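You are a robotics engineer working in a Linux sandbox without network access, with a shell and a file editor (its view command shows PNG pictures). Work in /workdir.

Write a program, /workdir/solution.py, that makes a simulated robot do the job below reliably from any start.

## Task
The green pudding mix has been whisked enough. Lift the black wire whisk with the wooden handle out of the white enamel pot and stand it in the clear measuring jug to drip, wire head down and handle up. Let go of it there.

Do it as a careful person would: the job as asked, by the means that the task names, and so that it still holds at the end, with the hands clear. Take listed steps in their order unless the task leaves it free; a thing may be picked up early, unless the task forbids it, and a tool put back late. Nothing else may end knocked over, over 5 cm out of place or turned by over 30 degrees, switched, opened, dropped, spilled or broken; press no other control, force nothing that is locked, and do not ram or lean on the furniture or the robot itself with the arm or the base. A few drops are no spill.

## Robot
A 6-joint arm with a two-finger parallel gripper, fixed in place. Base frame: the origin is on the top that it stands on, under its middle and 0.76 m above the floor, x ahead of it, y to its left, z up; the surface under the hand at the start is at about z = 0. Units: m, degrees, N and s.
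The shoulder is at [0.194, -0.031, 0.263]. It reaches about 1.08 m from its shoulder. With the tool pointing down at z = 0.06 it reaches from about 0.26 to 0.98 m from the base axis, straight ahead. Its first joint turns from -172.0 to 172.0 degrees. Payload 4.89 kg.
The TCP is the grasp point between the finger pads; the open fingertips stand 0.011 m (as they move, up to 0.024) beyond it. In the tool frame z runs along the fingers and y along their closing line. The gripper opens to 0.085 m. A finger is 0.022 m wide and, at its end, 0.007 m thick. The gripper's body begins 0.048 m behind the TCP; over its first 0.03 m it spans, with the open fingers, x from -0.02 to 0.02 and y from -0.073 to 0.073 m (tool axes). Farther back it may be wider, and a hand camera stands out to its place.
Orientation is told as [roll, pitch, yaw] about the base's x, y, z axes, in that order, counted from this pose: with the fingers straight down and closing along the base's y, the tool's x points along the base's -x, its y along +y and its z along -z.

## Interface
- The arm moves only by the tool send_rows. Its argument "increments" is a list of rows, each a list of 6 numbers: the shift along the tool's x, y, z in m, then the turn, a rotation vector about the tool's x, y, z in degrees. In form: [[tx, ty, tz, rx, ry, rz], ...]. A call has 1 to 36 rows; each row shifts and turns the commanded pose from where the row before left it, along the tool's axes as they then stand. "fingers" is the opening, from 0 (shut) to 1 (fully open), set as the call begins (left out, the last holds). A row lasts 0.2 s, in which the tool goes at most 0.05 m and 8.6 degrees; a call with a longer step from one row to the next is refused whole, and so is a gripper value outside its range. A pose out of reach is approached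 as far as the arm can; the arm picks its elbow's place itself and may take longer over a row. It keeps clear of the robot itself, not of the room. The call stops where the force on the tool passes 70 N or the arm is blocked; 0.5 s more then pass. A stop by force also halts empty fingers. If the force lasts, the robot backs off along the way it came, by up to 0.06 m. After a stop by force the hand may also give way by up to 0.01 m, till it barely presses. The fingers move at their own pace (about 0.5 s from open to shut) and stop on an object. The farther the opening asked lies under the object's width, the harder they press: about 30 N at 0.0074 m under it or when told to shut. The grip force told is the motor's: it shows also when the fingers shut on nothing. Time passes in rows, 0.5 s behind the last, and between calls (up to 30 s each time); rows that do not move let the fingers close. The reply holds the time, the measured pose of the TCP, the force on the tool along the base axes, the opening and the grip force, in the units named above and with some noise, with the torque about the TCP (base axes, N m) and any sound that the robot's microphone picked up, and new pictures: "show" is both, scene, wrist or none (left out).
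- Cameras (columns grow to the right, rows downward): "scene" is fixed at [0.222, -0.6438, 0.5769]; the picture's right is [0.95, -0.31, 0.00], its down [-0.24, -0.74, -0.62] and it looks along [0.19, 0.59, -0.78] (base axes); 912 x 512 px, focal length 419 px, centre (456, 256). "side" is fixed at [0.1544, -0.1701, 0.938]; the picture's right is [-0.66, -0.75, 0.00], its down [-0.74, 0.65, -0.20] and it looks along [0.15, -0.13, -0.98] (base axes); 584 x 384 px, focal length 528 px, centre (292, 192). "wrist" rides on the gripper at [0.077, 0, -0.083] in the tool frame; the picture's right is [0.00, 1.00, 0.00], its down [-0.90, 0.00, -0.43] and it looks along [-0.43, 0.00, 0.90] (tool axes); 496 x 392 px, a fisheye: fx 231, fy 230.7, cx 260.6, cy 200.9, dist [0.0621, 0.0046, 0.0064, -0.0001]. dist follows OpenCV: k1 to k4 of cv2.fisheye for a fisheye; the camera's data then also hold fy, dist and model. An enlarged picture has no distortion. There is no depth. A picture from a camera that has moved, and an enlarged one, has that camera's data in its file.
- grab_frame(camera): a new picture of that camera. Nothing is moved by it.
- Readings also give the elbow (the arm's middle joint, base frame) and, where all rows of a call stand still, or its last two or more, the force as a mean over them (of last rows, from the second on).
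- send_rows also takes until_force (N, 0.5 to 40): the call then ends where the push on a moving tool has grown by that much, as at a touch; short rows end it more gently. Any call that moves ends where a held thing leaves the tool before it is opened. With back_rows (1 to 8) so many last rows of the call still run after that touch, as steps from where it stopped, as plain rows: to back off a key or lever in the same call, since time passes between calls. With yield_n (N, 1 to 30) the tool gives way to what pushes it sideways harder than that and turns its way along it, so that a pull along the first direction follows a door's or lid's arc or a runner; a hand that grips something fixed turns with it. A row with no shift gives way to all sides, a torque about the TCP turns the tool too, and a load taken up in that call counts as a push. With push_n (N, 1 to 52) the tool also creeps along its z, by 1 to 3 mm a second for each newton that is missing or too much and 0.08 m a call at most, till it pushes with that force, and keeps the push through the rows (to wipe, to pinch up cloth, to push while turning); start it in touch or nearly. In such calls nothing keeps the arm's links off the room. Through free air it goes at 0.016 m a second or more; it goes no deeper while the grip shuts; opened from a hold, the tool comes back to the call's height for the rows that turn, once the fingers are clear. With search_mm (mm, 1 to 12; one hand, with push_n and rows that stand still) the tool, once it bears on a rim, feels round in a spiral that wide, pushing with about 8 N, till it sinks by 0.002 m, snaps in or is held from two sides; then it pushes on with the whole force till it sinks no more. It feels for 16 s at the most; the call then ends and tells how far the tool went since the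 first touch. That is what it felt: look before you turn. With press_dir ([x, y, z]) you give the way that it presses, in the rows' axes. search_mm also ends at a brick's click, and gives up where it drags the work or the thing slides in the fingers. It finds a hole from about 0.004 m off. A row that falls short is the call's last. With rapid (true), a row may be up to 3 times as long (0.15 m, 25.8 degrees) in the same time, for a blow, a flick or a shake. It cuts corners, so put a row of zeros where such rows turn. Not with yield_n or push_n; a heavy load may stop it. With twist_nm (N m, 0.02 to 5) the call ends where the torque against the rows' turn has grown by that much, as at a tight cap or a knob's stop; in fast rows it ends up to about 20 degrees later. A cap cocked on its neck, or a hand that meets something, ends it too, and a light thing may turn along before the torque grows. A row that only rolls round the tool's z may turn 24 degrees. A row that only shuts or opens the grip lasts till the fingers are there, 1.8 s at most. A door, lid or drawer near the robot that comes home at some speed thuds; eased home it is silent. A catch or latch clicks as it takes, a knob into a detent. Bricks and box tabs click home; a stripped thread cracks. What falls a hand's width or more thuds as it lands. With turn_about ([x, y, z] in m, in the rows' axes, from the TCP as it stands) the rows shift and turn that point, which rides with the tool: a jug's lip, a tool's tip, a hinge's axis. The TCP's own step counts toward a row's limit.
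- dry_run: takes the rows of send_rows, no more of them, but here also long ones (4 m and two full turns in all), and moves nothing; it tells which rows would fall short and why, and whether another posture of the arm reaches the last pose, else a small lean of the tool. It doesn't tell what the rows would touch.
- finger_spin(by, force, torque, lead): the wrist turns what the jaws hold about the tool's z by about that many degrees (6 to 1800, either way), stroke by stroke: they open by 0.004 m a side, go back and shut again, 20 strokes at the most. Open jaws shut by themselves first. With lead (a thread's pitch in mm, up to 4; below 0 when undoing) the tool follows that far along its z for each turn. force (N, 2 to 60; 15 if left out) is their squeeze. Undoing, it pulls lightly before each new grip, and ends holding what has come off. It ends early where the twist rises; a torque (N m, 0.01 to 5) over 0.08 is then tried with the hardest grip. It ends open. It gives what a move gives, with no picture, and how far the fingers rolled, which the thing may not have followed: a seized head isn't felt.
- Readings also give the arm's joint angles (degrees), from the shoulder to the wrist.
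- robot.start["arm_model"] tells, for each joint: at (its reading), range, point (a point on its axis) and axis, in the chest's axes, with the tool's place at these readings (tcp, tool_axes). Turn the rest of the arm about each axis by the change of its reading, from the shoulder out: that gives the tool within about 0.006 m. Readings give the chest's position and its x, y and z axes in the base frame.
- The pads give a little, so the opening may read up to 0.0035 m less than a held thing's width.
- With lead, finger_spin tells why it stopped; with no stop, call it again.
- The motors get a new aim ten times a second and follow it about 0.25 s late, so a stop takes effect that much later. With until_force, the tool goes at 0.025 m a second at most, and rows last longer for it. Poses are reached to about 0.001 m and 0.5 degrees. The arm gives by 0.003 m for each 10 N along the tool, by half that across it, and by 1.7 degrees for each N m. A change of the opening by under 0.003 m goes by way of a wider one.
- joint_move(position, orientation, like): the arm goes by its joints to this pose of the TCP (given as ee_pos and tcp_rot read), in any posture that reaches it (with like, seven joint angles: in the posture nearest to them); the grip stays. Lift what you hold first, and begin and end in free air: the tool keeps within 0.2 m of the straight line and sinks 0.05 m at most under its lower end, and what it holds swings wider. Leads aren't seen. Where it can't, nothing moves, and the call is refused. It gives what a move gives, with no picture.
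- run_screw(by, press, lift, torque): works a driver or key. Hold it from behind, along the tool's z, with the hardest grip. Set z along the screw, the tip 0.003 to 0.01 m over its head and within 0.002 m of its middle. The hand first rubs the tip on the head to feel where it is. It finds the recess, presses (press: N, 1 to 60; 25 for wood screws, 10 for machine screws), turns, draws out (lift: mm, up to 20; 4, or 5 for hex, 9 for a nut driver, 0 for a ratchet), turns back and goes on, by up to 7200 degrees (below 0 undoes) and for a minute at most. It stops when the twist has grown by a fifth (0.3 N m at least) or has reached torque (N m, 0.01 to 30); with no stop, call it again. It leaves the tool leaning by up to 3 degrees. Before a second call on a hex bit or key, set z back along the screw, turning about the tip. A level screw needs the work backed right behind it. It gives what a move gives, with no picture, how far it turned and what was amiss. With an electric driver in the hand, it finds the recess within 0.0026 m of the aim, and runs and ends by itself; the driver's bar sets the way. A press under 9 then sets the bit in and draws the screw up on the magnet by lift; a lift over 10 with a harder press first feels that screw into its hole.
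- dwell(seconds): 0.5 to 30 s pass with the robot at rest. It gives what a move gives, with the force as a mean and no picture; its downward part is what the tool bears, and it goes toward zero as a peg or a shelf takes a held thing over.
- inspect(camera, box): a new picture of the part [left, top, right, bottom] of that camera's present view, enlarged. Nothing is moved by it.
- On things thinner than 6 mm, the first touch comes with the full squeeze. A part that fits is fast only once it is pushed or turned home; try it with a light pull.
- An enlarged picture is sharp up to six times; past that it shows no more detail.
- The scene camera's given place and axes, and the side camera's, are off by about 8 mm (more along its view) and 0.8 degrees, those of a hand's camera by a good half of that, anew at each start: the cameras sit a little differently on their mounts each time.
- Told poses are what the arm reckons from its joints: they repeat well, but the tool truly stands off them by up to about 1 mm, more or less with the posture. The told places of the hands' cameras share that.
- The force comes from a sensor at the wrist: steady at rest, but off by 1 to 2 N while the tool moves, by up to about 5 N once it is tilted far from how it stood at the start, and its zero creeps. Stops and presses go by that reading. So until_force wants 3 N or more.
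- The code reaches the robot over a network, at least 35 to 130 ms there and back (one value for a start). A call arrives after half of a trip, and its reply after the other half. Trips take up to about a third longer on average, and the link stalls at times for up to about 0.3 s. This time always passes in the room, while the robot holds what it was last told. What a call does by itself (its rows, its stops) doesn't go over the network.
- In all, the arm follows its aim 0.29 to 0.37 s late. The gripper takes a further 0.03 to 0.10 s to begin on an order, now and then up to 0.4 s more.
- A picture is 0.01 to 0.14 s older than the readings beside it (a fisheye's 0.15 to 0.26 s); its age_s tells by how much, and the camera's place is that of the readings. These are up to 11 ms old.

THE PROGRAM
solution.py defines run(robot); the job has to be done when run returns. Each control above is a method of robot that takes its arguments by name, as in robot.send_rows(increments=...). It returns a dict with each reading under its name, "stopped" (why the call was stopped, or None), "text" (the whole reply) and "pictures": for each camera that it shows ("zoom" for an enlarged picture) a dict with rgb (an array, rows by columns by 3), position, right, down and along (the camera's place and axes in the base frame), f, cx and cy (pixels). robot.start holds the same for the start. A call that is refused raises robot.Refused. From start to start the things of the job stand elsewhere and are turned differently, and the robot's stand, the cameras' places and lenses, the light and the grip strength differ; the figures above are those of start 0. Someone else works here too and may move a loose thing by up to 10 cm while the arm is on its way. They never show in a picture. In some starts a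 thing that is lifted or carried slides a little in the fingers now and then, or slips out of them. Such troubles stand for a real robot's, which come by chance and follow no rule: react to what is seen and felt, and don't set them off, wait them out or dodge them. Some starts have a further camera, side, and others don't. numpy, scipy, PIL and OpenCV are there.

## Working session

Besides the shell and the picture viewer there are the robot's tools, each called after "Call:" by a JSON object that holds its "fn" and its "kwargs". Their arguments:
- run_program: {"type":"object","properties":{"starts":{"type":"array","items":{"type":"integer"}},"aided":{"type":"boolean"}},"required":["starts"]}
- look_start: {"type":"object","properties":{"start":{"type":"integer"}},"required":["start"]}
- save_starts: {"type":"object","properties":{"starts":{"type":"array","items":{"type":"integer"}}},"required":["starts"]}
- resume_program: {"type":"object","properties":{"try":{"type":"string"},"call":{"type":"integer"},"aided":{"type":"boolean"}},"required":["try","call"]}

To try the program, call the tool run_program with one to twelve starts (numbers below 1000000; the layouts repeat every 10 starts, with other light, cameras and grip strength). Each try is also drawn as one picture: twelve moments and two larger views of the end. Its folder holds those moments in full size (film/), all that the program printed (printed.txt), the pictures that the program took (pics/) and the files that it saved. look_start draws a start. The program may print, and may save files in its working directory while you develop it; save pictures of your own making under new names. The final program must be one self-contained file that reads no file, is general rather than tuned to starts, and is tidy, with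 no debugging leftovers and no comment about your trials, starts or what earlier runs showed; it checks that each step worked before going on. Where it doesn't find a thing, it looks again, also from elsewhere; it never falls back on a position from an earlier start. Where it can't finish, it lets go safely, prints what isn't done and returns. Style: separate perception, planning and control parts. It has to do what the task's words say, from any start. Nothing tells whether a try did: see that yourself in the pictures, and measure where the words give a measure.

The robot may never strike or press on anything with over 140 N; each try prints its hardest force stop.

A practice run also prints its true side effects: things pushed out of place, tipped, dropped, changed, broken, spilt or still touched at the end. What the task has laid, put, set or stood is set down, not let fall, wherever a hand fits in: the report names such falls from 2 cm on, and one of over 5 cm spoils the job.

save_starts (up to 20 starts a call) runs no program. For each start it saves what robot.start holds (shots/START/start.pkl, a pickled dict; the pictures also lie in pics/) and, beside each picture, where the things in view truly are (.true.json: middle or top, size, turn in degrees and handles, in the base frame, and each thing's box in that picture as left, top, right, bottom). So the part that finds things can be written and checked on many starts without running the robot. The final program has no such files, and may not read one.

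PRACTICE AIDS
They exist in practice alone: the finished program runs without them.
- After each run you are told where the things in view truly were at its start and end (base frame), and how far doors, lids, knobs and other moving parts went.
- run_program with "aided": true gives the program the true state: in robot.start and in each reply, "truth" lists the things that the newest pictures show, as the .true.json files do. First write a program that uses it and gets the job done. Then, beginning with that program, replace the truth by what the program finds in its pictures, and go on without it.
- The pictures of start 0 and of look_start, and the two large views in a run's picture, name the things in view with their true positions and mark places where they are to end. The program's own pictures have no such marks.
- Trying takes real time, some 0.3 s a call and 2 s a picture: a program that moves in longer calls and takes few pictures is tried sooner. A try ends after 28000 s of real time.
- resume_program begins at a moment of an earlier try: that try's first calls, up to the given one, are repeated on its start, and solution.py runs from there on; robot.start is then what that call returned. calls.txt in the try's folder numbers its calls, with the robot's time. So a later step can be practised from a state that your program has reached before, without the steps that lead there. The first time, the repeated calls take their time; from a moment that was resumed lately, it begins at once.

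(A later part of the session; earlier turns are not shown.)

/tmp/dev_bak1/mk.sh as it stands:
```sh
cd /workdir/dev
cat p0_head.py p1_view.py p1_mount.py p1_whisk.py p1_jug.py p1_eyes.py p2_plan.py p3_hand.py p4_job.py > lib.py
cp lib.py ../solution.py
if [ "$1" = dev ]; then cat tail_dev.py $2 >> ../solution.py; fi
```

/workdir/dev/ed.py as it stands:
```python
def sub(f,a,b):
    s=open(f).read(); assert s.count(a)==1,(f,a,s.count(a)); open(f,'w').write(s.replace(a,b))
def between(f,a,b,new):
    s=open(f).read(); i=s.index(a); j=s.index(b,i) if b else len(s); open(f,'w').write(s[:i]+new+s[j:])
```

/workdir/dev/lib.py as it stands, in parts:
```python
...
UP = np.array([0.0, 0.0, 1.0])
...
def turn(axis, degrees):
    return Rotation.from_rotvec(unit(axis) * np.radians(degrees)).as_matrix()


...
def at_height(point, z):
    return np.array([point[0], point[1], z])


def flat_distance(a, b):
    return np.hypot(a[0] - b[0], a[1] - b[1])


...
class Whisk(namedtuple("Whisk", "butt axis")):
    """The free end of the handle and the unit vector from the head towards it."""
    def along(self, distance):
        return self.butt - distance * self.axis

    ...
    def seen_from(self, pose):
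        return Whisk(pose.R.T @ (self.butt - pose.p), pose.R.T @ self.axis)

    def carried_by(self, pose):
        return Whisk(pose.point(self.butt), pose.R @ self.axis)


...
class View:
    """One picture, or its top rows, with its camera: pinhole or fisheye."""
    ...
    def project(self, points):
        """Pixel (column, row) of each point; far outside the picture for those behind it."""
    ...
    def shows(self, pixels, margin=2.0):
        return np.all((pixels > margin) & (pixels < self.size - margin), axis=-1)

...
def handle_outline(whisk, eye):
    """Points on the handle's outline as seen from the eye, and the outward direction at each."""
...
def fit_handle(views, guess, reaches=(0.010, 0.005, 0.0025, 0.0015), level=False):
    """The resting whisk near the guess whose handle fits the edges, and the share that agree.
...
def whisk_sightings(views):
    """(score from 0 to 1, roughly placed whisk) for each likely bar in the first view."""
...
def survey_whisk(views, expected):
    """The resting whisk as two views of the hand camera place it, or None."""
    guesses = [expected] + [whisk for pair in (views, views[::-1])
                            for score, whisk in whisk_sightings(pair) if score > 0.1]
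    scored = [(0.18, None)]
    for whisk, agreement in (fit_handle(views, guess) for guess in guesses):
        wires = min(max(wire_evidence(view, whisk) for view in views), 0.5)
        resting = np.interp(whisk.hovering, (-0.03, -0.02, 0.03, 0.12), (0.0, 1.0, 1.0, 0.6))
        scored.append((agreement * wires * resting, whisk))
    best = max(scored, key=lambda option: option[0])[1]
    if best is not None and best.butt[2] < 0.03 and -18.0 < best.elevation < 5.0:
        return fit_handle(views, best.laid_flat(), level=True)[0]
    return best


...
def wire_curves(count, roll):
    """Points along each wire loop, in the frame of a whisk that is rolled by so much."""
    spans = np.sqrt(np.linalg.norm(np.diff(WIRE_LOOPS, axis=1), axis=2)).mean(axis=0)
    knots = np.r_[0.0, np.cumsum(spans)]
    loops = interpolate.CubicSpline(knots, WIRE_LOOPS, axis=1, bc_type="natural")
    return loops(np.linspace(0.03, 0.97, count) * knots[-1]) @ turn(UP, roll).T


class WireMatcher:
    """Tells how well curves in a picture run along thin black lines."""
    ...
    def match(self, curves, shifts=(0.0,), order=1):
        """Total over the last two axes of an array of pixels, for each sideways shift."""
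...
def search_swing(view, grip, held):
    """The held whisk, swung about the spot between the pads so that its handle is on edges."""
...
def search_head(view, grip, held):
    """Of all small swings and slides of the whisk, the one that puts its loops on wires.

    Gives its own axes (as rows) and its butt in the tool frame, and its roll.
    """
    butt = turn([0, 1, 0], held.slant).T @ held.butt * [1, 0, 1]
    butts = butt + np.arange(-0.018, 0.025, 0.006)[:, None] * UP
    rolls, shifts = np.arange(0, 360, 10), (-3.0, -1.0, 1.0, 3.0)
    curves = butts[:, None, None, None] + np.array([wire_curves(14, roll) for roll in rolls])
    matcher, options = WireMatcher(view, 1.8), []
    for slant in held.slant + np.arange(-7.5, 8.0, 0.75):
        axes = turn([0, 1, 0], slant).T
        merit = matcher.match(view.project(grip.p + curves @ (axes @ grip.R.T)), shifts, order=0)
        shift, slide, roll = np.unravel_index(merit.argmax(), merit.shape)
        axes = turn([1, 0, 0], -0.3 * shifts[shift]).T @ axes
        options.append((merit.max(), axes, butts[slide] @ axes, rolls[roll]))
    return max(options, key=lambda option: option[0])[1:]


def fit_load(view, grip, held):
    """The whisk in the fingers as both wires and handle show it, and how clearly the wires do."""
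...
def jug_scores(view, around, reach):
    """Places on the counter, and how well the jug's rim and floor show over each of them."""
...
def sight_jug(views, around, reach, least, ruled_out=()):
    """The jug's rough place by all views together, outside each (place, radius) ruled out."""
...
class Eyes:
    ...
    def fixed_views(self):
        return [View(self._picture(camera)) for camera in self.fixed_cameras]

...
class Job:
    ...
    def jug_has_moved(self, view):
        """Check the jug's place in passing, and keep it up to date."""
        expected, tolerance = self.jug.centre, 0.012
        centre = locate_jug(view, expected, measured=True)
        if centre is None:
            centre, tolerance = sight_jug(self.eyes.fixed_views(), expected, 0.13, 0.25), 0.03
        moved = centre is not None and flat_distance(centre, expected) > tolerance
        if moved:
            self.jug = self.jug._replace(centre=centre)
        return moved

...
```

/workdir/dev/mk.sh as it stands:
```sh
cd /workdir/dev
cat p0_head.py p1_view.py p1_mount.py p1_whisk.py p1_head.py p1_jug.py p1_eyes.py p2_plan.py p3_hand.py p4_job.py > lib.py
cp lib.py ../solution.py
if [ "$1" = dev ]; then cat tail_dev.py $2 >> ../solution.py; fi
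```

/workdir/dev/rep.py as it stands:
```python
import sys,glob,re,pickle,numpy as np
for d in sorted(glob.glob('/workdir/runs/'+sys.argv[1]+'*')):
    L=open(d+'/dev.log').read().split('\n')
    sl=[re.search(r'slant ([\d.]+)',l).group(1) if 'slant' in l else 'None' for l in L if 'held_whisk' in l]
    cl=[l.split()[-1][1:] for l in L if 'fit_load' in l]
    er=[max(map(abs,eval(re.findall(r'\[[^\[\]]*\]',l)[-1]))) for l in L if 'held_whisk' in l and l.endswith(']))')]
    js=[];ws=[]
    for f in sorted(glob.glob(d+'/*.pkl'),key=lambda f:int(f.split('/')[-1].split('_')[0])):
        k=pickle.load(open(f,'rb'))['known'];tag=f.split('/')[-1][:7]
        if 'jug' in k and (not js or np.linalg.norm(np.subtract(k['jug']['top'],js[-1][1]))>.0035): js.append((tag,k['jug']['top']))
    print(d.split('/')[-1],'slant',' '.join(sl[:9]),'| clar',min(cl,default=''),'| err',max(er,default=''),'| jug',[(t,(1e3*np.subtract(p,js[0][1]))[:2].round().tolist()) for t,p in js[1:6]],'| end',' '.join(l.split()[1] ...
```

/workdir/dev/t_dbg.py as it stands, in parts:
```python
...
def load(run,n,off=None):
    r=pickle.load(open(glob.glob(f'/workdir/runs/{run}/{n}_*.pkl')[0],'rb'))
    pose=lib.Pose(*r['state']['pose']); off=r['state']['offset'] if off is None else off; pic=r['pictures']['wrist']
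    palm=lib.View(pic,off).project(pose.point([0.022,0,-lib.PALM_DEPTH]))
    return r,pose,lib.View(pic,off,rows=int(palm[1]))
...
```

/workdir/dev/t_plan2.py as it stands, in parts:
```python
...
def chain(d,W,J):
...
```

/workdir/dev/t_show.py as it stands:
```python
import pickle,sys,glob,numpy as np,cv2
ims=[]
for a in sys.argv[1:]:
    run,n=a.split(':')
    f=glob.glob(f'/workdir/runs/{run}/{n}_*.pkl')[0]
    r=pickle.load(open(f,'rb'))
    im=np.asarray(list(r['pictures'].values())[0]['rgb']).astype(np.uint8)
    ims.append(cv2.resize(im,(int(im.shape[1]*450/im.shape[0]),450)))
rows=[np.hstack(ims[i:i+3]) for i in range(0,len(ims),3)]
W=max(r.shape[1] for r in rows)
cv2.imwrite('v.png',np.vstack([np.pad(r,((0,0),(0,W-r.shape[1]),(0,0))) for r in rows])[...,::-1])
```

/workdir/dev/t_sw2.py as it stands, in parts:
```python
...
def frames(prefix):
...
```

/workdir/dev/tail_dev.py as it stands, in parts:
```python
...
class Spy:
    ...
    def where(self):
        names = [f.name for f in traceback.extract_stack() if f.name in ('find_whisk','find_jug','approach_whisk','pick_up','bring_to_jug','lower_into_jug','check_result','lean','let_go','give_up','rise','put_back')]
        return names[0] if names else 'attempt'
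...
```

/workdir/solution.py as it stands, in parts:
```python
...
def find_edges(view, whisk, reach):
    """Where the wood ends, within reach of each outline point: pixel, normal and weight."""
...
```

```bash
cd /workdir/dev; cat > t_hv.py <<'E'
import pickle,sys,time,os
from t_sw2 import *
import lib
from lib import *
if not os.path.exists('/tmp/held.pkl'):
    F=[x for pre in ('022','023','027','028') for x in frames(pre) if x[4]<62]
    pickle.dump(F,open('/tmp/held.pkl','wb'))
F=pickle.load(open('/tmp/held.pkl','rb'))
def make(power, pen, slides):
    def search_head(view, grip, held):
        butt = turn([0, 1, 0], held.slant).T @ held.butt * [1, 0, 1]
        butts = butt + slides[:, None] * UP
        rolls, shifts = np.arange(0, 360, 10), (-3.0, -1.0, 1.0, 3.0)
        curves = butts[:, None, None, None] + np.array([wire_curves(14, roll) for roll in rolls])
        matcher, options = WireMatcher(view, 1.8), []
        for slant in held.slant + np.arange(-7.5, 8.0, 0.75):
            axes = turn([0, 1, 0], slant).T
            px = view.project(grip.p + curves @ (axes @ grip.R.T))
            merit = matcher.match(px, shifts, order=0)
            merit = merit / (np.maximum(view.shows(px).sum(axis=(-2,-1)), 20)/70.)**power * (1 - pen*np.abs(slides)/0.02)[:,None]
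            shift, slide, roll = np.unravel_index(merit.argmax(), merit.shape)
            axes = turn([1, 0, 0], -0.3 * shifts[shift]).T @ axes
            options.append((merit.max(), axes, butts[slide] @ axes, rolls[roll]))
        return max(options, key=lambda option: option[0])[1:]
    return search_head
S=np.arange(-0.018, 0.025, 0.006)
V={'base':make(0,0,S),'p.5':make(.5,0,S),'p1':make(1,0,S),'pen.2':make(0,.2,S),'p1pen.2':make(1,.2,S),'p.5pen.1':make(.5,.1,S)}
F=F[::2]
print(len(F))
R=[search_swing(v,pose,held) for name,v,pose,held,true in F]
for k in sys.argv[1:]:
    lib.search_head=V[k]; out=[]
    for (name,v,pose,held,true),rough in zip(F,R):
        w,c=lib.fit_load(v,pose,rough); w=w.seen_from(pose)
        pivot=held.along(held.butt@held.axis); cc=w.along(.153)-pivot
        out.append((c,np.degrees(np.arctan2(cc[0],cc[2]))-true))
    o=np.array(out); ok=o[:,0]>.1
    print(k,'clear %d/%d'%(ok.sum(),len(o)),'err p5/p95/min/max',np.percentile(o[ok,1],[5,95,0,100]).round(1),[(F[i][0],round(F[i][4]),round(o[i,0],2)) for i in np.where(~ok)[0]],flush=True)
E
python3 -c "
import sys; sys.argv=['x']; exec(open('t_hv.py').read().split('def make')[0])"; (python3 t_hv.py base p.5 p1 > o1.txt &  python3 t_hv.py pen.2 p1pen.2 p.5pen.1 > o2.txt; wait); cat o1.txt o2.txt | sed 's/np.float64//g'
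```

```text
90
base clear 80/90 err p5/p95/min/max [-2.7  0.3 -6.2  0.9] [('art655_16', 44, (0.1)), ('rt1006_41', 54, (0.09)), ('rt1008_13', 61, (0.09)), ('rt1110_37', 22, (0.03)), ('rt1110_39', 22, (0.04)), ('rt1177_11', 43, (0.05)), ('rt1177_15', 43, (0.05)), ('art415_34', 35, (0.04)), ('art415_36', 35, (0.02)), ('art415_38', 35, (0.04))]
p.5 clear 82/90 err p5/p95/min/max [-2.7  0.2 -6.2  0.9] [('art655_16', 44, (0.1)), ('rt1008_13', 61, (0.09)), ('rt1110_37', 22, (0.03)), ('rt1110_39', 22, (0.04)), ('rt1177_11', 43, (0.05)), ('art415_34', 35, (0.04)), ('art415_36', 35, (0.02)), ('art415_38', 35, (0.04))]
p1 clear 78/90 err p5/p95/min/max [-2.2  0.3 -2.9  0.9] [('art644_17', 50, (0.08)), ('art655_16', 44, (0.1)), ('rt1006_37', 55, (0.04)), ('rt1006_41', 54, (0.08)), ('rt1008_13', 61, (0.09)), ('rt1110_37', 22, (0.03)), ('rt1110_39', 22, (0.04)), ('rt1177_11', 43, (0.06)), ('rt1177_15', 43, (0.05)), ('art415_34', 35, (0.04)), ('art415_36', 35, (0.02)), ('art415_38', 35, (0.04))]
90
pen.2 clear 83/90 err p5/p95/min/max [-2.6  0.2 -5.5  0.9] [('art655_16', 44, (0.1)), ('rt1006_41', 54, (0.09)), ('rt1008_13', 61, (0.09)), ('rt1110_37', 22, (0.07)), ('art415_34', 35, (0.03)), ('art415_36', 35, (0.02)), ('art415_38', 35, (0.04))]
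p1pen.2 clear 82/90 err p5/p95/min/max [-2.3  0.2 -5.2  0.9] [('art655_16', 44, (0.1)), ('rt1006_37', 55, (0.04)), ('rt1008_13', 61, (0.09)), ('rt1110_37', 22, (0.07)), ('rt1177_11', 43, (0.02)), ('art415_34', 35, (0.03)), ('art415_36', 35, (0.02)), ('art415_38', 35, (0.04))]
p.5pen.1 clear 83/90 err p5/p95/min/max [-2.5  0.2 -5.2  0.9] [('art655_16', 44, (0.1)), ('rt1006_37', 55, (0.1)), ('rt1008_13', 61, (0.09)), ('rt1110_37', 22, (0.03)), ('art415_34', 35, (0.03)), ('art415_36', 35, (0.02)), ('art415_38', 35, (0.04))]
```

```bash
cd /workdir/dev; cat > t_hv2.py <<'E'
import pickle,sys,cv2
from lib import *
import lib
F=pickle.load(open('/tmp/held.pkl','rb'))
ims=[]
for name,v,pose,held,true in F:
    if name in sys.argv[1:] and not (name.startswith('art415') and true>45):
        rough=search_swing(v,pose,held)
        frame,butt,roll=search_head(v,pose,rough)
        im=cv2.resize(np.clip(v.rgb[:200,160:360]*1.6,0,255).astype(np.uint8),None,fx=2.4,fy=2.4,interpolation=cv2.INTER_CUBIC)
        im2=im.copy()
        px=(v.project(pose.p+(butt+wire_curves(40,roll)@frame)@pose.R.T)-[160,0])*2.4
        for c in px: cv2.polylines(im2,[c.astype(np.int32)],False,(255,0,0),1)
        o=(v.project(handle_outline(held.carried_by(pose),v.position)[0])-[160,0])*2.4
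        for p in o: cv2.circle(im2,tuple(map(int,p)),1,(0,255,0),-1)
        ims.append(np.vstack([im,im2])); print(name,held.slant,rough.slant,true,held.butt)
cv2.imwrite('v.png',np.hstack(ims)[...,::-1])
E
python3 t_hv2.py art415_34 art415_38 rt1110_37 rt1177_11
```

```text
rt1110_37 21.48216946555838 27.0 22.202466102470538 [-0.01050151 -0.00017623 -0.03351227]
rt1177_11 42.75342458291305 45.0 42.842394786309896 [-0.02632801 -0.00046132 -0.0279367 ]
art415_34 36.06532393520387 39.00000000000001 34.99533146390935 [-0.02179246  0.00050505 -0.02991717]
art415_38 36.06532393520387 39.00000000000001 35.39726001402183 [-0.02179246  0.00050505 -0.02991717]
```

View /workdir/dev/v.png

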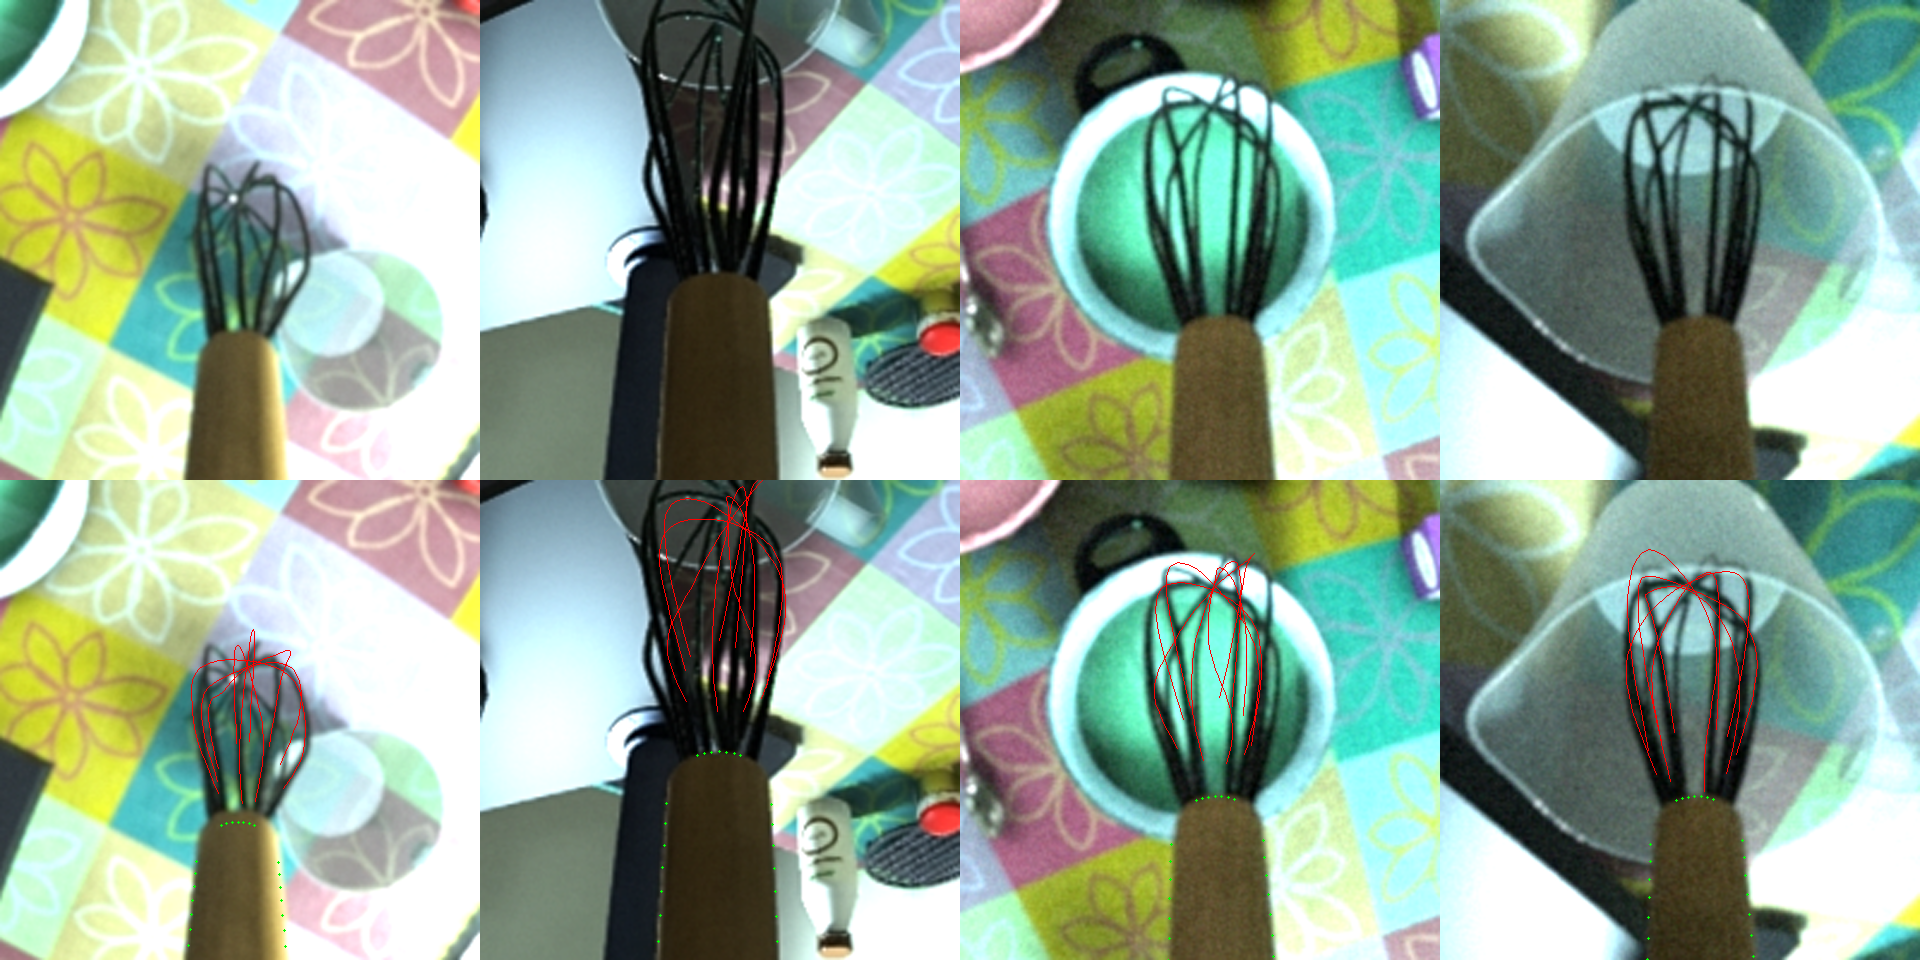

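```bash
cd /workdir/dev; cat > t_fa.py <<'E'
import glob,re,pickle,numpy as np,lib
from lib import *
for d in sorted(glob.glob('/workdir/runs/02[2-8]*')):
    fs=sorted(glob.glob(d+'/*.pkl'),key=lambda f:int(f.split('/')[-1].split('_')[0]))
    out=[]
    for i,f in enumerate(fs):
        if f.endswith('scene.pkl') and 'find_' not in f:
            rs=[pickle.load(open(f,'rb'))]
            if i+1<len(fs) and fs[i+1].endswith('side.pkl'): rs.append(pickle.load(open(fs[i+1],'rb')))
            vs=[View(list(r['pictures'].values())[0]) for r in rs]
            true=at_height(rs[0]['known']['jug']['top'],0)
            exp=rs[0]['state']['jug'][0]
            if flat_distance(true,exp)>.01: continue
            total=0
            for v in vs:
                places,s=jug_scores(v,exp,.13); total=total+np.maximum(ndimage.maximum_filter(s,11)-.15,0)
            b=np.unravel_index(ndimage.gaussian_filter(total,3).argmax(),total.shape)
            near=total[np.linalg.norm(places-exp,axis=2)<.012].max()
            out.append('%s:%.0f/%.2f/%.2f'%(f.split('/')[-1][3:6],1e3*flat_distance(places[b],exp),total[b],near))
    if out: print(d[-12:],*out)
E
python3 t_fa.py
```

```text
022_start600 app:4/0.96/0.96
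022_start611 app:8/0.71/0.76 app:12/0.59/0.69 low:10/0.51/0.56
022_start622 app:11/0.85/0.85 low:8/0.83/0.83
022_start644 app:109/0.05/0.00 low:4/0.80/0.80 low:8/0.33/0.33
022_start655 app:15/0.29/0.34 low:9/0.66/0.66 low:19/0.35/0.35
022_start706 app:4/0.27/0.30
022_start717 app:7/0.95/0.95 low:9/1.07/1.07 low:9/0.90/0.90
022_start739 app:9/0.76/0.76
022_start745 app:4/0.42/0.42
022_start754 app:129/0.12/0.00 low:14/0.42/0.42 low:13/0.42/0.44 low:13/0.34/0.34 low:13/0.35/0.35
023_start809 app:14/0.06/0.06
023_start810 app:13/0.50/0.50
023_start821 app:14/0.60/0.60
023_start832 low:15/0.40/0.40
023_start854 app:59/0.16/0.04 low:4/0.45/0.45
023_start865 app:130/0.10/0.00 low:12/0.37/0.37
023_start876 app:18/0.18/0.18
023_start887 app:13/0.32/0.32 low:10/0.41/0.41
024_start415 app:108/0.14/0.02 app:10/0.39/0.39
024_start917 app:3/0.47/0.47 low:5/0.92/0.92
024_start924 app:8/1.14/1.14 low:8/0.90/0.90 low:8/0.67/0.67 low:8/0.50/0.50
024_start930 app:13/0.48/0.48 app:5/0.72/0.74 app:15/0.49/0.49
024_start938 app:4/0.93/0.93 app:4/0.94/0.94 app:4/0.98/0.98 app:4/1.02/1.02
024_start949 app:5/0.28/0.28
024_start953 app:15/0.39/0.39 app:15/0.34/0.34
024_start966 app:12/0.13/0.13 app:9/0.23/0.23 app:11/0.42/0.42 low:9/0.48/0.48 low:7/0.33/0.33 low:9/0.25/0.25
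27_start1000 att:7/0.42/0.42 att:7/0.42/0.42 att:7/0.42/0.42
27_start1002 app:2/1.02/1.02 att:4/0.46/0.46 att:4/0.46/0.46 att:4/0.46/0.46
27_start1003 app:8/0.91/0.91 att:18/0.43/0.43 att:18/0.43/0.43 app:8/0.90/0.90 att:18/0.43/0.43
27_start1005 app:10/1.05/1.05 att:18/0.49/0.49 app:12/0.86/0.86 att:18/0.49/0.49 att:18/0.50/0.50
27_start1006 att:9/0.24/0.24 app:9/0.25/0.25 att:9/0.24/0.24 app:11/0.31/0.32 att:9/0.25/0.25
27_start1008 att:16/0.28/0.28 att:16/0.28/0.28 att:16/0.29/0.29
28_start1109 app:3/0.35/0.35 app:129/0.05/0.00
28_start1110 app:2/0.70/0.70 app:3/0.63/0.63 app:2/0.67/0.67
28_start1132 app:4/0.63/0.63
28_start1143 app:24/0.33/0.33
28_start1154 app:10/0.34/0.34
28_start1166 app:16/0.15/0.15 app:28/0.17/0.05 app:14/0.15/0.15
28_start1177 low:34/0.26/0.26 low:20/0.38/0.38
028_start415 app:106/0.13/0.01 app:8/0.29/0.29 app:109/0.10/0.01
```

```bash
cd /workdir/dev; cat > e7.py <<'E'
from ed import *
sub('p1_whisk.py', """    guesses = [expected] + [whisk for pair in (views, views[::-1])
                            for score, whisk in whisk_sightings(pair) if score > 0.1]
""", """    sightings = chain(whisk_sightings(views), whisk_sightings(views[::-1]))
    guesses = [expected] + [whisk for score, whisk in sightings
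                            if score > 0.1 and flat_distance(whisk.butt, expected.butt) < 0.45]
""")
sub('p1_head.py', """    butts = butt + np.arange(-0.018, 0.025, 0.006)[:, None] * UP
""", """    slides = np.arange(-0.018, 0.025, 0.006)[:, None]
    butts = butt + slides * UP
""")
sub('p1_head.py', """        shift, slide, roll = np.unravel_index""", """        merit *= 1.0 - 10.0 * np.abs(slides)
        shift, slide, roll = np.unravel_index""")
sub('p4_job.py', """            centre, tolerance = sight_jug(self.eyes.fixed_views(), expected, 0.13, 0.25), 0.03
""", """            centre, tolerance = sight_jug(self.eyes.fixed_views(), expected, 0.13, 0.25), 0.035
""")
E
python3 e7.py; sh mk.sh dev; python3 - <<'E'
import lib
from t_dbg import *
r,p,v2=load('028_start1154','15'); _,_,v1=load('028_start1154','14')
w=lib.survey_whisk([v1,v2],lib.Whisk(*r['state']['whisk'])); print(w.along(.15)-r['known']['whisk']['centre'],w.elevation)
for n in ('10','11','14','15','16'):
    r,p,v=load('028_start1177',n); held=lib.Whisk(*r['state']['held'])
    print(lib.fit_load(v,p,lib.search_swing(v,p,held))[1])
E
awk 'length>100' lib.py
```

```text
[ 0.00195958 -0.00024634  0.00716344] -4.650169478477338
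0.183079077730874
0.1706546955201294
0.18989542935717146
0.19063645173486102
0.05864567800752255
```

Call:
{"fn": "run_program", "kwargs": {"starts": [1300,1301,1302,1303,1304,1305,1306,1307,1308,1309,1317,1324], "aided": true}}

```text
start 1300: the program ran to its end; ended at 96 s after 54 calls; force stops 0; side effects: none; picture: runs/029_start1300/film.png
truly, at the start (base frame, m): whisk middle [0.326, -0.075, 0.083], turned -112.0 degrees; jug top [0.242, -0.437, 0.004], turned -94.0 degrees; measuring jug middle [0.241, -0.452, 0.073], turned -94.0 degrees; dial middle [0.535, -0.62, 0.048], turned to 0.0 degrees (shut 0.0, open 355.0); lid middle [0.455, -0.745, 0.194], turned -115.0 degrees; red pudding cup middle [0.572, -0.388, 0.023], turned -56.0 degrees; lid middle [0.67, -0.545, 0.201], turned -90.0 degrees; kitchen timer middle [0.535, -0.62, 0.017], turned -90.0 degrees; coconut milk bottle middle [0.455, -0.745, 0.099], turned -115.0 degrees; long life milk carton middle [0.67, -0.545, 0.102], turned -90.0 degrees; orange pudding cup middle [0.576, -0.294, 0.023], turned -73.0 degrees; purple pudding cup middle [0.676, -0.408, 0.023], turned -5.0 degrees; kitchen scale middle [0.24, -0.735, 0.009], turned -90.0 degrees; yellow pudding cup middle [0.572, -0.2, 0.023], turned -90.0 degrees; white pudding cup middle [0.672, -0.314, 0.023], turned -22.0 degrees; trivet middle [0.635, -0.735, 0.009], turned -90.0 degrees
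truly, at the end (base frame, m): whisk middle [0.207, -0.453, 0.141], turned -151.0 degrees; jug top [0.242, -0.437, 0.004], turned -94.0 degrees; measuring jug middle [0.241, -0.451, 0.073], turned -94.0 degrees
truly, parts that move: dial turns from 0 (shut) to 355 (open) degrees: 0 at the start, 0 to 0 on the way, 0 at the end; agar box flap turns from 0 (shut) to 150 (open) degrees: -0 at the start, -0 to -0 on the way, -0 at the end; agar box flap turns from 0 (shut) to 150 (open) degrees: -0 at the start, -0 to -0 on the way, -0 at the end; agar box flap turns from 0 (shut) to 150 (open) degrees: 110 at the start, 110 to 110 on the way, 110 at the end; kitchen scale tare button slides from 0 (shut) to 2 (open) mm: -0 at the start, -0 to -0 on the way, -0 at the end
Done: the whisk stands in the jug, head down, and the hand is clear.

start 1301: the program ran to its end; ended at 92 s after 54 calls; force stops 0; side effects: none; picture: runs/029_start1301/film.png
truly, at the start (base frame, m): whisk middle [0.532, 0.246, 0.083], turned -157.0 degrees; jug top [0.281, 0.285, 0.004], turned -135.0 degrees; red pudding cup middle [0.625, -0.184, 0.023], turned -101.0 degrees; lid middle [0.583, -0.364, 0.201], turned -135.0 degrees; orange pudding cup middle [0.694, -0.12, 0.023], turned -118.0 degrees; dial middle [0.435, -0.322, 0.048], turned to 0.0 degrees (shut 0.0, open 355.0); lid middle [0.29, -0.353, 0.194], turned -160.0 degrees; long life milk carton middle [0.583, -0.364, 0.102], turned -135.0 degrees; yellow pudding cup middle [0.758, -0.051, 0.023], turned -135.0 degrees; kitchen timer middle [0.435, -0.322, 0.017], turned -135.0 degrees; purple pudding cup middle [0.685, -0.271, 0.023], turned -50.0 degrees; white pudding cup middle [0.748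, -0.202, 0.023], turned -67.0 degrees; coconut milk bottle middle [0.29, -0.353, 0.099], turned -160.0 degrees; enamel pot middle [0.588, 0.295, 0.046], turned -135.0 degrees; lid middle [0.859, 0.011, 0.087], turned -123.0 degrees; blue pudding cup middle [0.817, -0.138, 0.023], turned -84.0 degrees
truly, at the end (base frame, m): whisk middle [0.278, 0.244, 0.147], turned -89.0 degrees; jug top [0.281, 0.285, 0.004], turned -135.0 degrees; measuring jug middle [0.27, 0.275, 0.073], turned -135.0 degrees
truly, parts that move: dial turns from 0 (shut) to 355 (open) degrees: 0 at the start, 0 to 0 on the way, 0 at the end
Done: the whisk stands in the jug, head down, and the hand is clear.

start 1302: the program ran to its end; ended at 94 s after 52 calls; force stops 0; side effects: none; picture: runs/029_start1302/film.png
truly, at the start (base frame, m): whisk middle [0.517, 0.261, 0.083], turned -157.0 degrees; jug top [0.265, 0.301, 0.004], turned -135.0 degrees; enamel pot middle [0.572, 0.311, 0.046], turned -135.0 degrees; measuring jug middle [0.255, 0.29, 0.073], turned -135.0 degrees; spoon middle [0.46, 0.46, 0.009], turned -132.0 degrees; yellow pudding cup middle [0.758, -0.051, 0.023], turned -135.0 degrees; orange pudding cup middle [0.694, -0.12, 0.023], turned -118.0 degrees; pandan essence bottle middle [0.859, 0.011, 0.045], turned -123.0 degrees
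truly, at the end (base frame, m): whisk middle [0.267, 0.262, 0.14], turned -88.0 degrees; jug top [0.265, 0.301, 0.004], turned -135.0 degrees; measuring jug middle [0.255, 0.291, 0.073], turned -135.0 degrees; enamel pot middle [0.572, 0.311, 0.046], turned -135.0 degrees
Done: the whisk stands in the jug, head down, and the hand is clear.

start 1303: the program ran to its end; ended at 92 s after 54 calls; force stops 0; side effects: none; picture: runs/029_start1303/film.png
truly, at the start (base frame, m): whisk middle [0.448, 0.013, 0.083], turned -67.0 degrees; jug top [0.577, -0.215, 0.004], turned -131.0 degrees; lid middle [0.484, 0.364, 0.087], turned -33.0 degrees; yellow pudding cup middle [0.546, 0.263, 0.023], turned -45.0 degrees; orange pudding cup middle [0.615, 0.199, 0.023], turned -28.0 degrees; pandan essence bottle middle [0.484, 0.364, 0.045], turned -33.0 degrees; agar box flap middle [0.563, 0.436, 0.092], turned to 110.0 degrees (shut 0.0, open 150.0); blue pudding cup middle [0.634, 0.322, 0.023], turned 6.0 degrees; enamel pot middle [0.399, 0.068, 0.046], turned -45.0 degrees; empty agar box middle [0.548, 0.421, 0.038], turned -45.0 degrees; white pudding cup middle [0.697, 0.253, 0.023], turned 23.0 degrees; red pudding cup middle [0.679, 0.13, 0.023], turned -11.0 degrees; agar box flap middle [0.357, 0.442, 0.075], turned to -0.0 degrees (shut 0.0, open 150.0); lid middle [0.484, 0.484, 0.064], turned -45.0 degrees; box of agar powder middle [0.359, 0.444, 0.038], turned -45.0 degrees; salt jar middle [0.484, 0.484, 0.034], turned -45.0 degrees
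truly, at the end (base frame, m): whisk middle [0.586, -0.252, 0.141], turned -77.0 degrees; jug top [0.577, -0.214, 0.004], turned -131.0 degrees; measuring jug middle [0.567, -0.225, 0.073], turned -131.0 degrees; lid middle [0.849, -0.205, 0.194], turned -70.0 degrees; kitchen scale middle [0.689, -0.35, 0.009], turned -45.0 degrees
truly, parts that move: agar box flap turns from 0 (shut) to 150 (open) degrees: 110 at the start, 110 to 110 on the way, 110 at the end; agar box flap turns from 0 (shut) to 150 (open) degrees: -0 at the start, -0 to -0 on the way, -0 at the end; dial turns from 0 (shut) to 355 (open) degrees: 0 at the start, 0 to 0 on the way, 0 at the end; kitchen scale tare button slides from 0 (shut) to 2 (open) mm: -0 at the start, -0 to -0 on the way, -0 at the end
Done: the whisk stands in the jug, head down, and the hand is clear.

start 1304: the program ran to its end; ended at 105 s after 56 calls; force stops 0; side effects: none; picture: runs/029_start1304/film.png
truly, at the start (base frame, m): whisk middle [0.199, -0.579, 0.083], turned 113.0 degrees; jug top [0.079, -0.286, 0.004], turned -8.0 degrees; measuring jug middle [0.094, -0.288, 0.073], turned -8.0 degrees; spoon middle [0.397, -0.522, 0.009], turned 138.0 degrees
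truly, at the end (base frame, m): whisk middle [0.079, -0.245, 0.146], turned 89.0 degrees; jug top [0.079, -0.286, 0.004], turned -8.0 degrees; measuring jug middle [0.094, -0.288, 0.073], turned -8.0 degrees
truly, parts that move: kitchen scale tare button slides from 0 (shut) to 2 (open) mm: -0 at the start, -0 to -0 on the way, -0 at the end
Done: the whisk stands in the jug, head down, and the hand is clear.

start 1305: the program ran to its end; ended at 97 s after 57 calls; force stops 0; side effects: none; picture: runs/029_start1305/film.png
truly, at the start (base frame, m): whisk middle [0.234, -0.695, 0.083], turned 113.0 degrees; jug top [0.129, -0.337, 0.004], turned -130.0 degrees
truly, at the end (base frame, m): whisk middle [0.098, -0.313, 0.14], turned 137.0 degrees; jug top [0.13, -0.337, 0.004], turned -130.0 degrees; measuring jug middle [0.12, -0.349, 0.073], turned -130.0 degrees
truly, parts that move: agar box flap turns from 0 (shut) to 150 (open) degrees: -0 at the start, -0 to -0 on the way, -0 at the end
Done: the whisk stands in the jug, head down, and the hand is clear.

start 1306: the program ran to its end; ended at 89 s after 54 calls; force stops 0; side effects: none; picture: runs/029_start1306/film.png
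truly, at the start (base frame, m): whisk middle [0.672, 0.211, 0.083], turned -157.0 degrees; jug top [0.43, 0.007, 0.004], turned 145.0 degrees; spoon middle [0.614, 0.41, 0.009], turned -132.0 degrees
truly, at the end (base frame, m): whisk middle [0.393, -0.002, 0.141], turned -165.0 degrees; jug top [0.431, 0.007, 0.004], turned 145.0 degrees; measuring jug middle [0.419, 0.015, 0.073], turned 145.0 degrees
truly, parts that move: agar box flap turns from 0 (shut) to 150 (open) degrees: -0 at the start, -0 to -0 on the way, -0 at the end; dial turns from 0 (shut) to 355 (open) degrees: 0 at the start, 0 to 0 on the way, 0 at the end; agar box flap turns from 0 (shut) to 150 (open) degrees: -0 at the start, -0 to -0 on the way, -0 at the end; agar box flap turns from 0 (shut) to 150 (open) degrees: 110 at the start, 110 to 110 on the way, 110 at the end
Done: the whisk stands in the jug, head down, and the hand is clear.

start 1307: the program ran to its end; ended at 97 s after 57 calls; force stops 0; side effects: none; picture: runs/029_start1307/film.png
truly, at the start (base frame, m): whisk middle [0.219, -0.559, 0.083], turned 113.0 degrees; jug top [0.141, -0.285, 0.004], turned -131.0 degrees; agar box flap middle [-0.068, -0.931, 0.092], turned to 110.0 degrees (shut 0.0, open 150.0); lid middle [0.011, -0.859, 0.087], turned 147.0 degrees; lid middle [-0.364, -0.583, 0.201], turned 135.0 degrees; blue pudding cup middle [-0.139, -0.817, 0.023], turned -174.0 degrees; white pudding cup middle [-0.202, -0.748, 0.023], turned -157.0 degrees; orange pudding cup middle [-0.12, -0.694, 0.023], turned 152.0 degrees; yellow pudding cup middle [-0.051, -0.758, 0.023], turned 135.0 degrees; red pudding cup middle [-0.184, -0.625, 0.023], turned 169.0 degrees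; purple pudding cup middle [-0.272, -0.684, 0.023], turned -140.0 degrees; pandan essence bottle middle [0.011, -0.859, 0.045], turned 147.0 degrees; empty agar box middle [-0.053, -0.916, 0.038], turned 135.0 degrees; long life milk carton middle [-0.364, -0.583, 0.102], turned 135.0 degrees; lid middle [0.011, -0.979, 0.064], turned 135.0 degrees; salt jar middle [0.011, -0.979, 0.034], turned 135.0 degrees
truly, at the end (base frame, m): whisk middle [0.107, -0.267, 0.141], turned 148.0 degrees; jug top [0.141, -0.285, 0.004], turned -131.0 degrees; measuring jug middle [0.131, -0.296, 0.073], turned -131.0 degrees
truly, parts that move: agar box flap turns from 0 (shut) to 150 (open) degrees: 110 at the start, 110 to 110 on the way, 110 at the end; agar box flap turns from 0 (shut) to 150 (open) degrees: -0 at the start, -0 to -0 on the way, -0 at the end; agar box flap turns from 0 (shut) to 150 (open) degrees: 110 at the start, 110 to 110 on the way, 110 at the end
Done: the whisk stands in the jug, head down, and the hand is clear.

start 1308: the program ran to its end; ended at 94 s after 52 calls; force stops 0; side effects: none; picture: runs/029_start1308/film.png
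truly, at the start (base frame, m): whisk middle [0.499, 0.279, 0.083], turned -157.0 degrees; jug top [0.296, 0.133, 0.004], turned -126.0 degrees; spoon middle [0.442, 0.477, 0.009], turned -132.0 degrees; enamel pot middle [0.554, 0.328, 0.046], turned -135.0 degrees; measuring jug middle [0.287, 0.121, 0.073], turned -126.0 degrees
truly, at the end (base frame, m): whisk middle [0.271, 0.106, 0.137], turned -127.0 degrees; jug top [0.296, 0.134, 0.004], turned -126.0 degrees; measuring jug middle [0.288, 0.122, 0.073], turned -126.0 degrees
Done: the whisk stands in the jug, head down, and the hand is clear.

start 1309: the program ran to its end; ended at 92 s after 54 calls; force stops 0; side effects: none; picture: runs/029_start1309/film.png
truly, at the start (base frame, m): whisk middle [0.15, 0.383, 0.083], turned -22.0 degrees; jug top [0.52, 0.192, 0.004], turned -119.0 degrees; measuring jug middle [0.513, 0.179, 0.073], turned -119.0 degrees; enamel pot middle [0.076, 0.387, 0.046], turned 0.0 degrees; red pudding cup middle [0.388, 0.572, 0.023], turned 34.0 degrees; spoon middle [0.05, 0.202, 0.009], turned 3.0 degrees; orange pudding cup middle [0.294, 0.576, 0.023], turned 17.0 degrees; yellow pudding cup middle [0.2, 0.572, 0.023], turned 0.0 degrees; dial middle [0.62, 0.535, 0.048], turned to 0.0 degrees (shut 0.0, open 355.0); lid middle [0.745, 0.455, 0.194], turned -25.0 degrees; kitchen timer middle [0.62, 0.535, 0.017], turned 0.0 degrees; kitchen scale middle [0.735, 0.24, 0.009], turned 0.0 degrees; lid middle [0.545, 0.67, 0.201], turned 0.0 degrees
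truly, at the end (base frame, m): whisk middle [0.555, 0.175, 0.141], turned -30.0 degrees; jug top [0.52, 0.192, 0.004], turned -119.0 degrees; measuring jug middle [0.513, 0.179, 0.073], turned -119.0 degrees
truly, parts that move: dial turns from 0 (shut) to 355 (open) degrees: 0 at the start, 0 to 0 on the way, 0 at the end; agar box flap turns from 0 (shut) to 150 (open) degrees: 110 at the start, 110 to 110 on the way, 110 at the end; agar box flap turns from 0 (shut) to 150 (open) degrees: -0 at the start, -0 to -0 on the way, -0 at the end; kitchen scale tare button slides from 0 (shut) to 2 (open) mm: -0 at the start, -0 to -0 on the way, -0 at the end; agar box flap turns from 0 (shut) to 150 (open) degrees: -0 at the start, -0 to -0 on the way, -0 at the end
Done: the whisk stands in the jug, head down, and the hand is clear.

start 1317: the program ran to its end; ended at 96 s after 57 calls; force stops 0; side effects: none; picture: runs/029_start1317/film.png
truly, at the start (base frame, m): whisk middle [0.219, -0.559, 0.083], turned 113.0 degrees; jug top [0.141, -0.285, 0.004], turned -131.0 degrees
truly, at the end (base frame, m): whisk middle [0.103, -0.273, 0.14], turned 163.0 degrees; jug top [0.141, -0.285, 0.004], turned -131.0 degrees; measuring jug middle [0.132, -0.296, 0.073], turned -131.0 degrees
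Done: the whisk stands in the jug, head down, and the hand is clear.

start 1324: the program ran to its end; ended at 108 s after 58 calls; force stops 0; side effects: none; picture: runs/029_start1324/film.png
truly, at the start (base frame, m): whisk middle [0.199, -0.579, 0.083], turned 113.0 degrees; jug top [0.079, -0.286, 0.004], turned -8.0 degrees; enamel pot middle [0.248, -0.634, 0.046], turned 135.0 degrees; measuring jug middle [0.094, -0.288, 0.073], turned -8.0 degrees; spoon middle [0.397, -0.522, 0.009], turned 138.0 degrees; lid middle [0.011, -0.859, 0.087], turned 147.0 degrees; yellow pudding cup middle [-0.051, -0.758, 0.023], turned 135.0 degrees; orange pudding cup middle [-0.12, -0.694, 0.023], turned 152.0 degrees
truly, at the end (base frame, m): whisk middle [0.053, -0.257, 0.136], turned 131.0 degrees; measuring jug middle [0.094, -0.288, 0.073], turned -8.0 degrees
Done: the whisk stands in the jug, head down, and the hand is clear.
```

```bash
cd /workdir; python3 dev/rep.py 029; mkdir -p dev/bak6; cp dev/p*.py dev/bak6/; sh dev/mk.sh; python3 - <<'E'
import ast,re
s=open('/workdir/solution.py').read(); t=ast.parse(s)
names=set(re.findall(r'[A-Za-z_]\w*',s))
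defs=[n.name for n in ast.walk(t) if isinstance(n,(ast.FunctionDef,ast.ClassDef))]+[x.id for n in t.body if isinstance(n,ast.Assign) for tg in n.targets for x in ast.walk(tg) if isinstance(x,ast.Name)]
print('once:',[d for d in defs if len(re.findall(r'\b'+d+r'\b',s))<2])
print('long',[i for i,l in enumerate(s.split('\n')) if len(l)>100],'trail',[i for i,l in enumerate(s.split('\n')) if l!=l.rstrip()])
print(re.findall(r'open\(|pickle|truth|trial\w*|start \d|TODO|debug',s))
print(len(s.split('\n')))
E
```

```text
029_start1300 slant 25.3 25.0 25.2 25.3 25.5 | clar .15 | err 2.6 | jug [] | end s24.7/.89 t24.6/.96 t24.7/.91 s61.6/.89 []
029_start1301 slant 34.4 34.3 34.5 34.3 34.4 | clar .17 | err 2.7 | jug [] | end s24.1/.91 t23.9/.76 t24.0/.64 s69.7/.73 []
029_start1302 slant 41.9 37.4 37.5 37.2 37.3 | clar .13 | err 5.1 | jug [] | end s24.0/.96 t23.9/.72 t23.9/.78 s61.4/.82 []
029_start1303 slant 29.7 26.8 26.8 26.7 26.4 | clar .17 | err 2.5 | jug [] | end s24.7/.93 t24.5/.96 t24.6/.84 s63.8/.56 []
029_start1304 slant 38.6 36.4 36.4 35.6 35.5 | clar .17 | err 3.1 | jug [] | end s24.5/.91 t24.5/.00 t24.7/.93 s67.3/.96 []
029_start1305 slant 42.1 42.0 40.8 40.7 40.5 | clar .14 | err 3.7 | jug [] | end s24.8/.94 t24.7/.96 t24.8/.96 s60.0/.83 []
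029_start1306 slant 30.7 30.8 30.7 30.7 30.7 | clar .19 | err 1.8 | jug [] | end s23.5/.86 t23.3/.91 t23.3/.78 s61.1/.89 []
029_start1307 slant 43.4 43.7 43.7 43.7 43.4 | clar .13 | err 3.6 | jug [] | end s25.7/.83 t25.6/.91 t25.6/.87 s60.7/.77 []
029_start1308 slant 33.1 33.1 33.3 33.1 33.1 | clar .12 | err 3.1 | jug [] | end s24.5/.93 t24.3/.83 t24.4/.91 s59.5/.84 []
029_start1309 slant 23.4 23.4 23.5 23.5 23.5 | clar .14 | err 3.4 | jug [] | end s23.1/.94 t23.1/.83 t23.2/.74 s61.3/.75 []
029_start1317 slant 41.8 41.7 42.1 41.9 41.6 | clar .13 | err 4.1 | jug [] | end s24.1/.93 t24.0/.80 t24.2/.89 s59.7/.80 []
029_start1324 slant 48.1 48.2 48.6 48.8 48.6 | clar .15 | err 2.5 | jug [] | end s24.2/.95 t24.2/.96 t24.3/.96 s58.3/.87 []
once: []
long [] trail []
['trials', 'trials', 'trials', 'trials', 'trials', 'trial', 'trial', 'trials', 'trials']
1500
```

```bash
cd /workdir/dev; grep -n 'trial' p*.py; grep track_whisk ../runs/029_start1304/dev.log; python3 - <<'E'
import lib,numpy as np
from t_dbg import *
r,p,v=load('029_start1304','07'); w=lib.Whisk(*r['state']['whisk'])
for reaches in ((0.004, 0.002, 0.0015), (0.012, 0.005, 0.0025, 0.0015),(0.0015,)):
    o,a=lib.fit_handle([v],w,reaches,level=True); print(a,(1e3*(o.butt-w.butt)).round(1), lib.fit_handle([v],o,(0.0015,),level=True)[1])
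E
python3 t_show.py 029_start1304:07 029_start1324:07
```

```text
p1_head.py:34:    trials = [Whisk(pivot + R @ (held.butt - pivot), R @ held.axis) for R in turns]
p1_head.py:35:    merits = [find_edges(view, trial.carried_by(grip), 0.0012)[2].sum() for trial in trials]
p1_head.py:37:    return trials[merits.argmax()] if merits.max() > 10.0 else held
p1_mount.py:23:        trials = offset + step * grid * [1, 1, 2]
p1_mount.py:24:        merit = -0.01 * np.sum((trials / [0.005, 0.005, 0.01]) ** 2, axis=1)
p1_mount.py:27:            pixels = view.project(points - (trials @ view.axes)[:, None])
p1_mount.py:31:        offset = trials[merit.argmax()]
07 track_whisk 0.1s (('elev 24.5', [0.3, -0.1, -1.0], ([0.199, -0.579, 0.083], 113.0, 25)), 'agree 1.00')
10 track_whisk 0.2s (('elev 24.7', [0.7, -0.9, -1.0], ([0.199, -0.579, 0.083], 113.0, 25)), 'agree 0.93')
1.0 [-0.3 -1.2  0.1] 1.0
0.9814814814814815 [-0.3 -1.3  0.1] 1.0
1.0 [-0.2 -1.2  0.1] 1.0
```

View /workdir/dev/v.png

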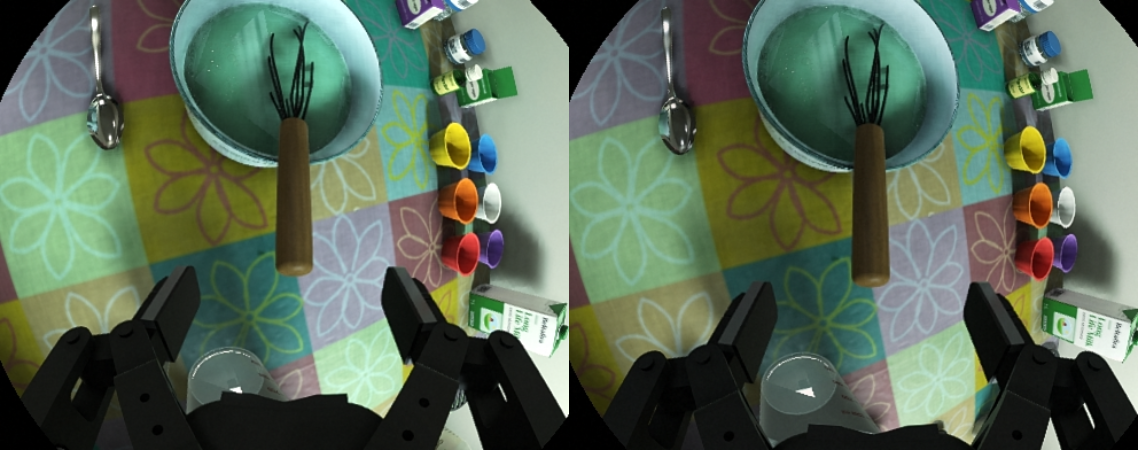

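```bash
cd /workdir/dev; python3 - <<'E'
from ed import *
sub('p1_head.py',"""    trials = [Whisk(pivot + R @ (held.butt - pivot), R @ held.axis) for R in turns]
    merits = [find_edges(view, trial.carried_by(grip), 0.0012)[2].sum() for trial in trials]
""","""    swings = [Whisk(pivot + R @ (held.butt - pivot), R @ held.axis) for R in turns]
    merits = [find_edges(view, swing.carried_by(grip), 0.0012)[2].sum() for swing in swings]
""")
sub('p1_head.py',"return trials[merits","return swings[merits")
s=open('p1_mount.py').read().replace('trials','offsets'); open('p1_mount.py','w').write(s)
E
sh mk.sh; cd ..; grep -c -i trial solution.py; awk 'length>100' solution.py; python3 -c "import solution" && rm -rf __pycache__; tail -5 solution.py; md5sum solution.py; ls runs | sed 's/.*start//' | sort -un | tr '\n' ' ' | grep -oE '\b[0-9]{5,6}\b' | tr '\n' ' '
```

```text
0
        except (Setback, robot.Refused, ValueError) as trouble:
            print(f"Setback: {trouble}.")
    with suppress(robot.Refused):
        job.give_up()
    print("Not done: the whisk has not been stood in the jug.")
17dd6926133c651a47c372d4b322d3ac  solution.py
10199 31415 40407 51317 62225 73134 84043 95952 106861 117770 128689 139598 150506 161415 271828 
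```

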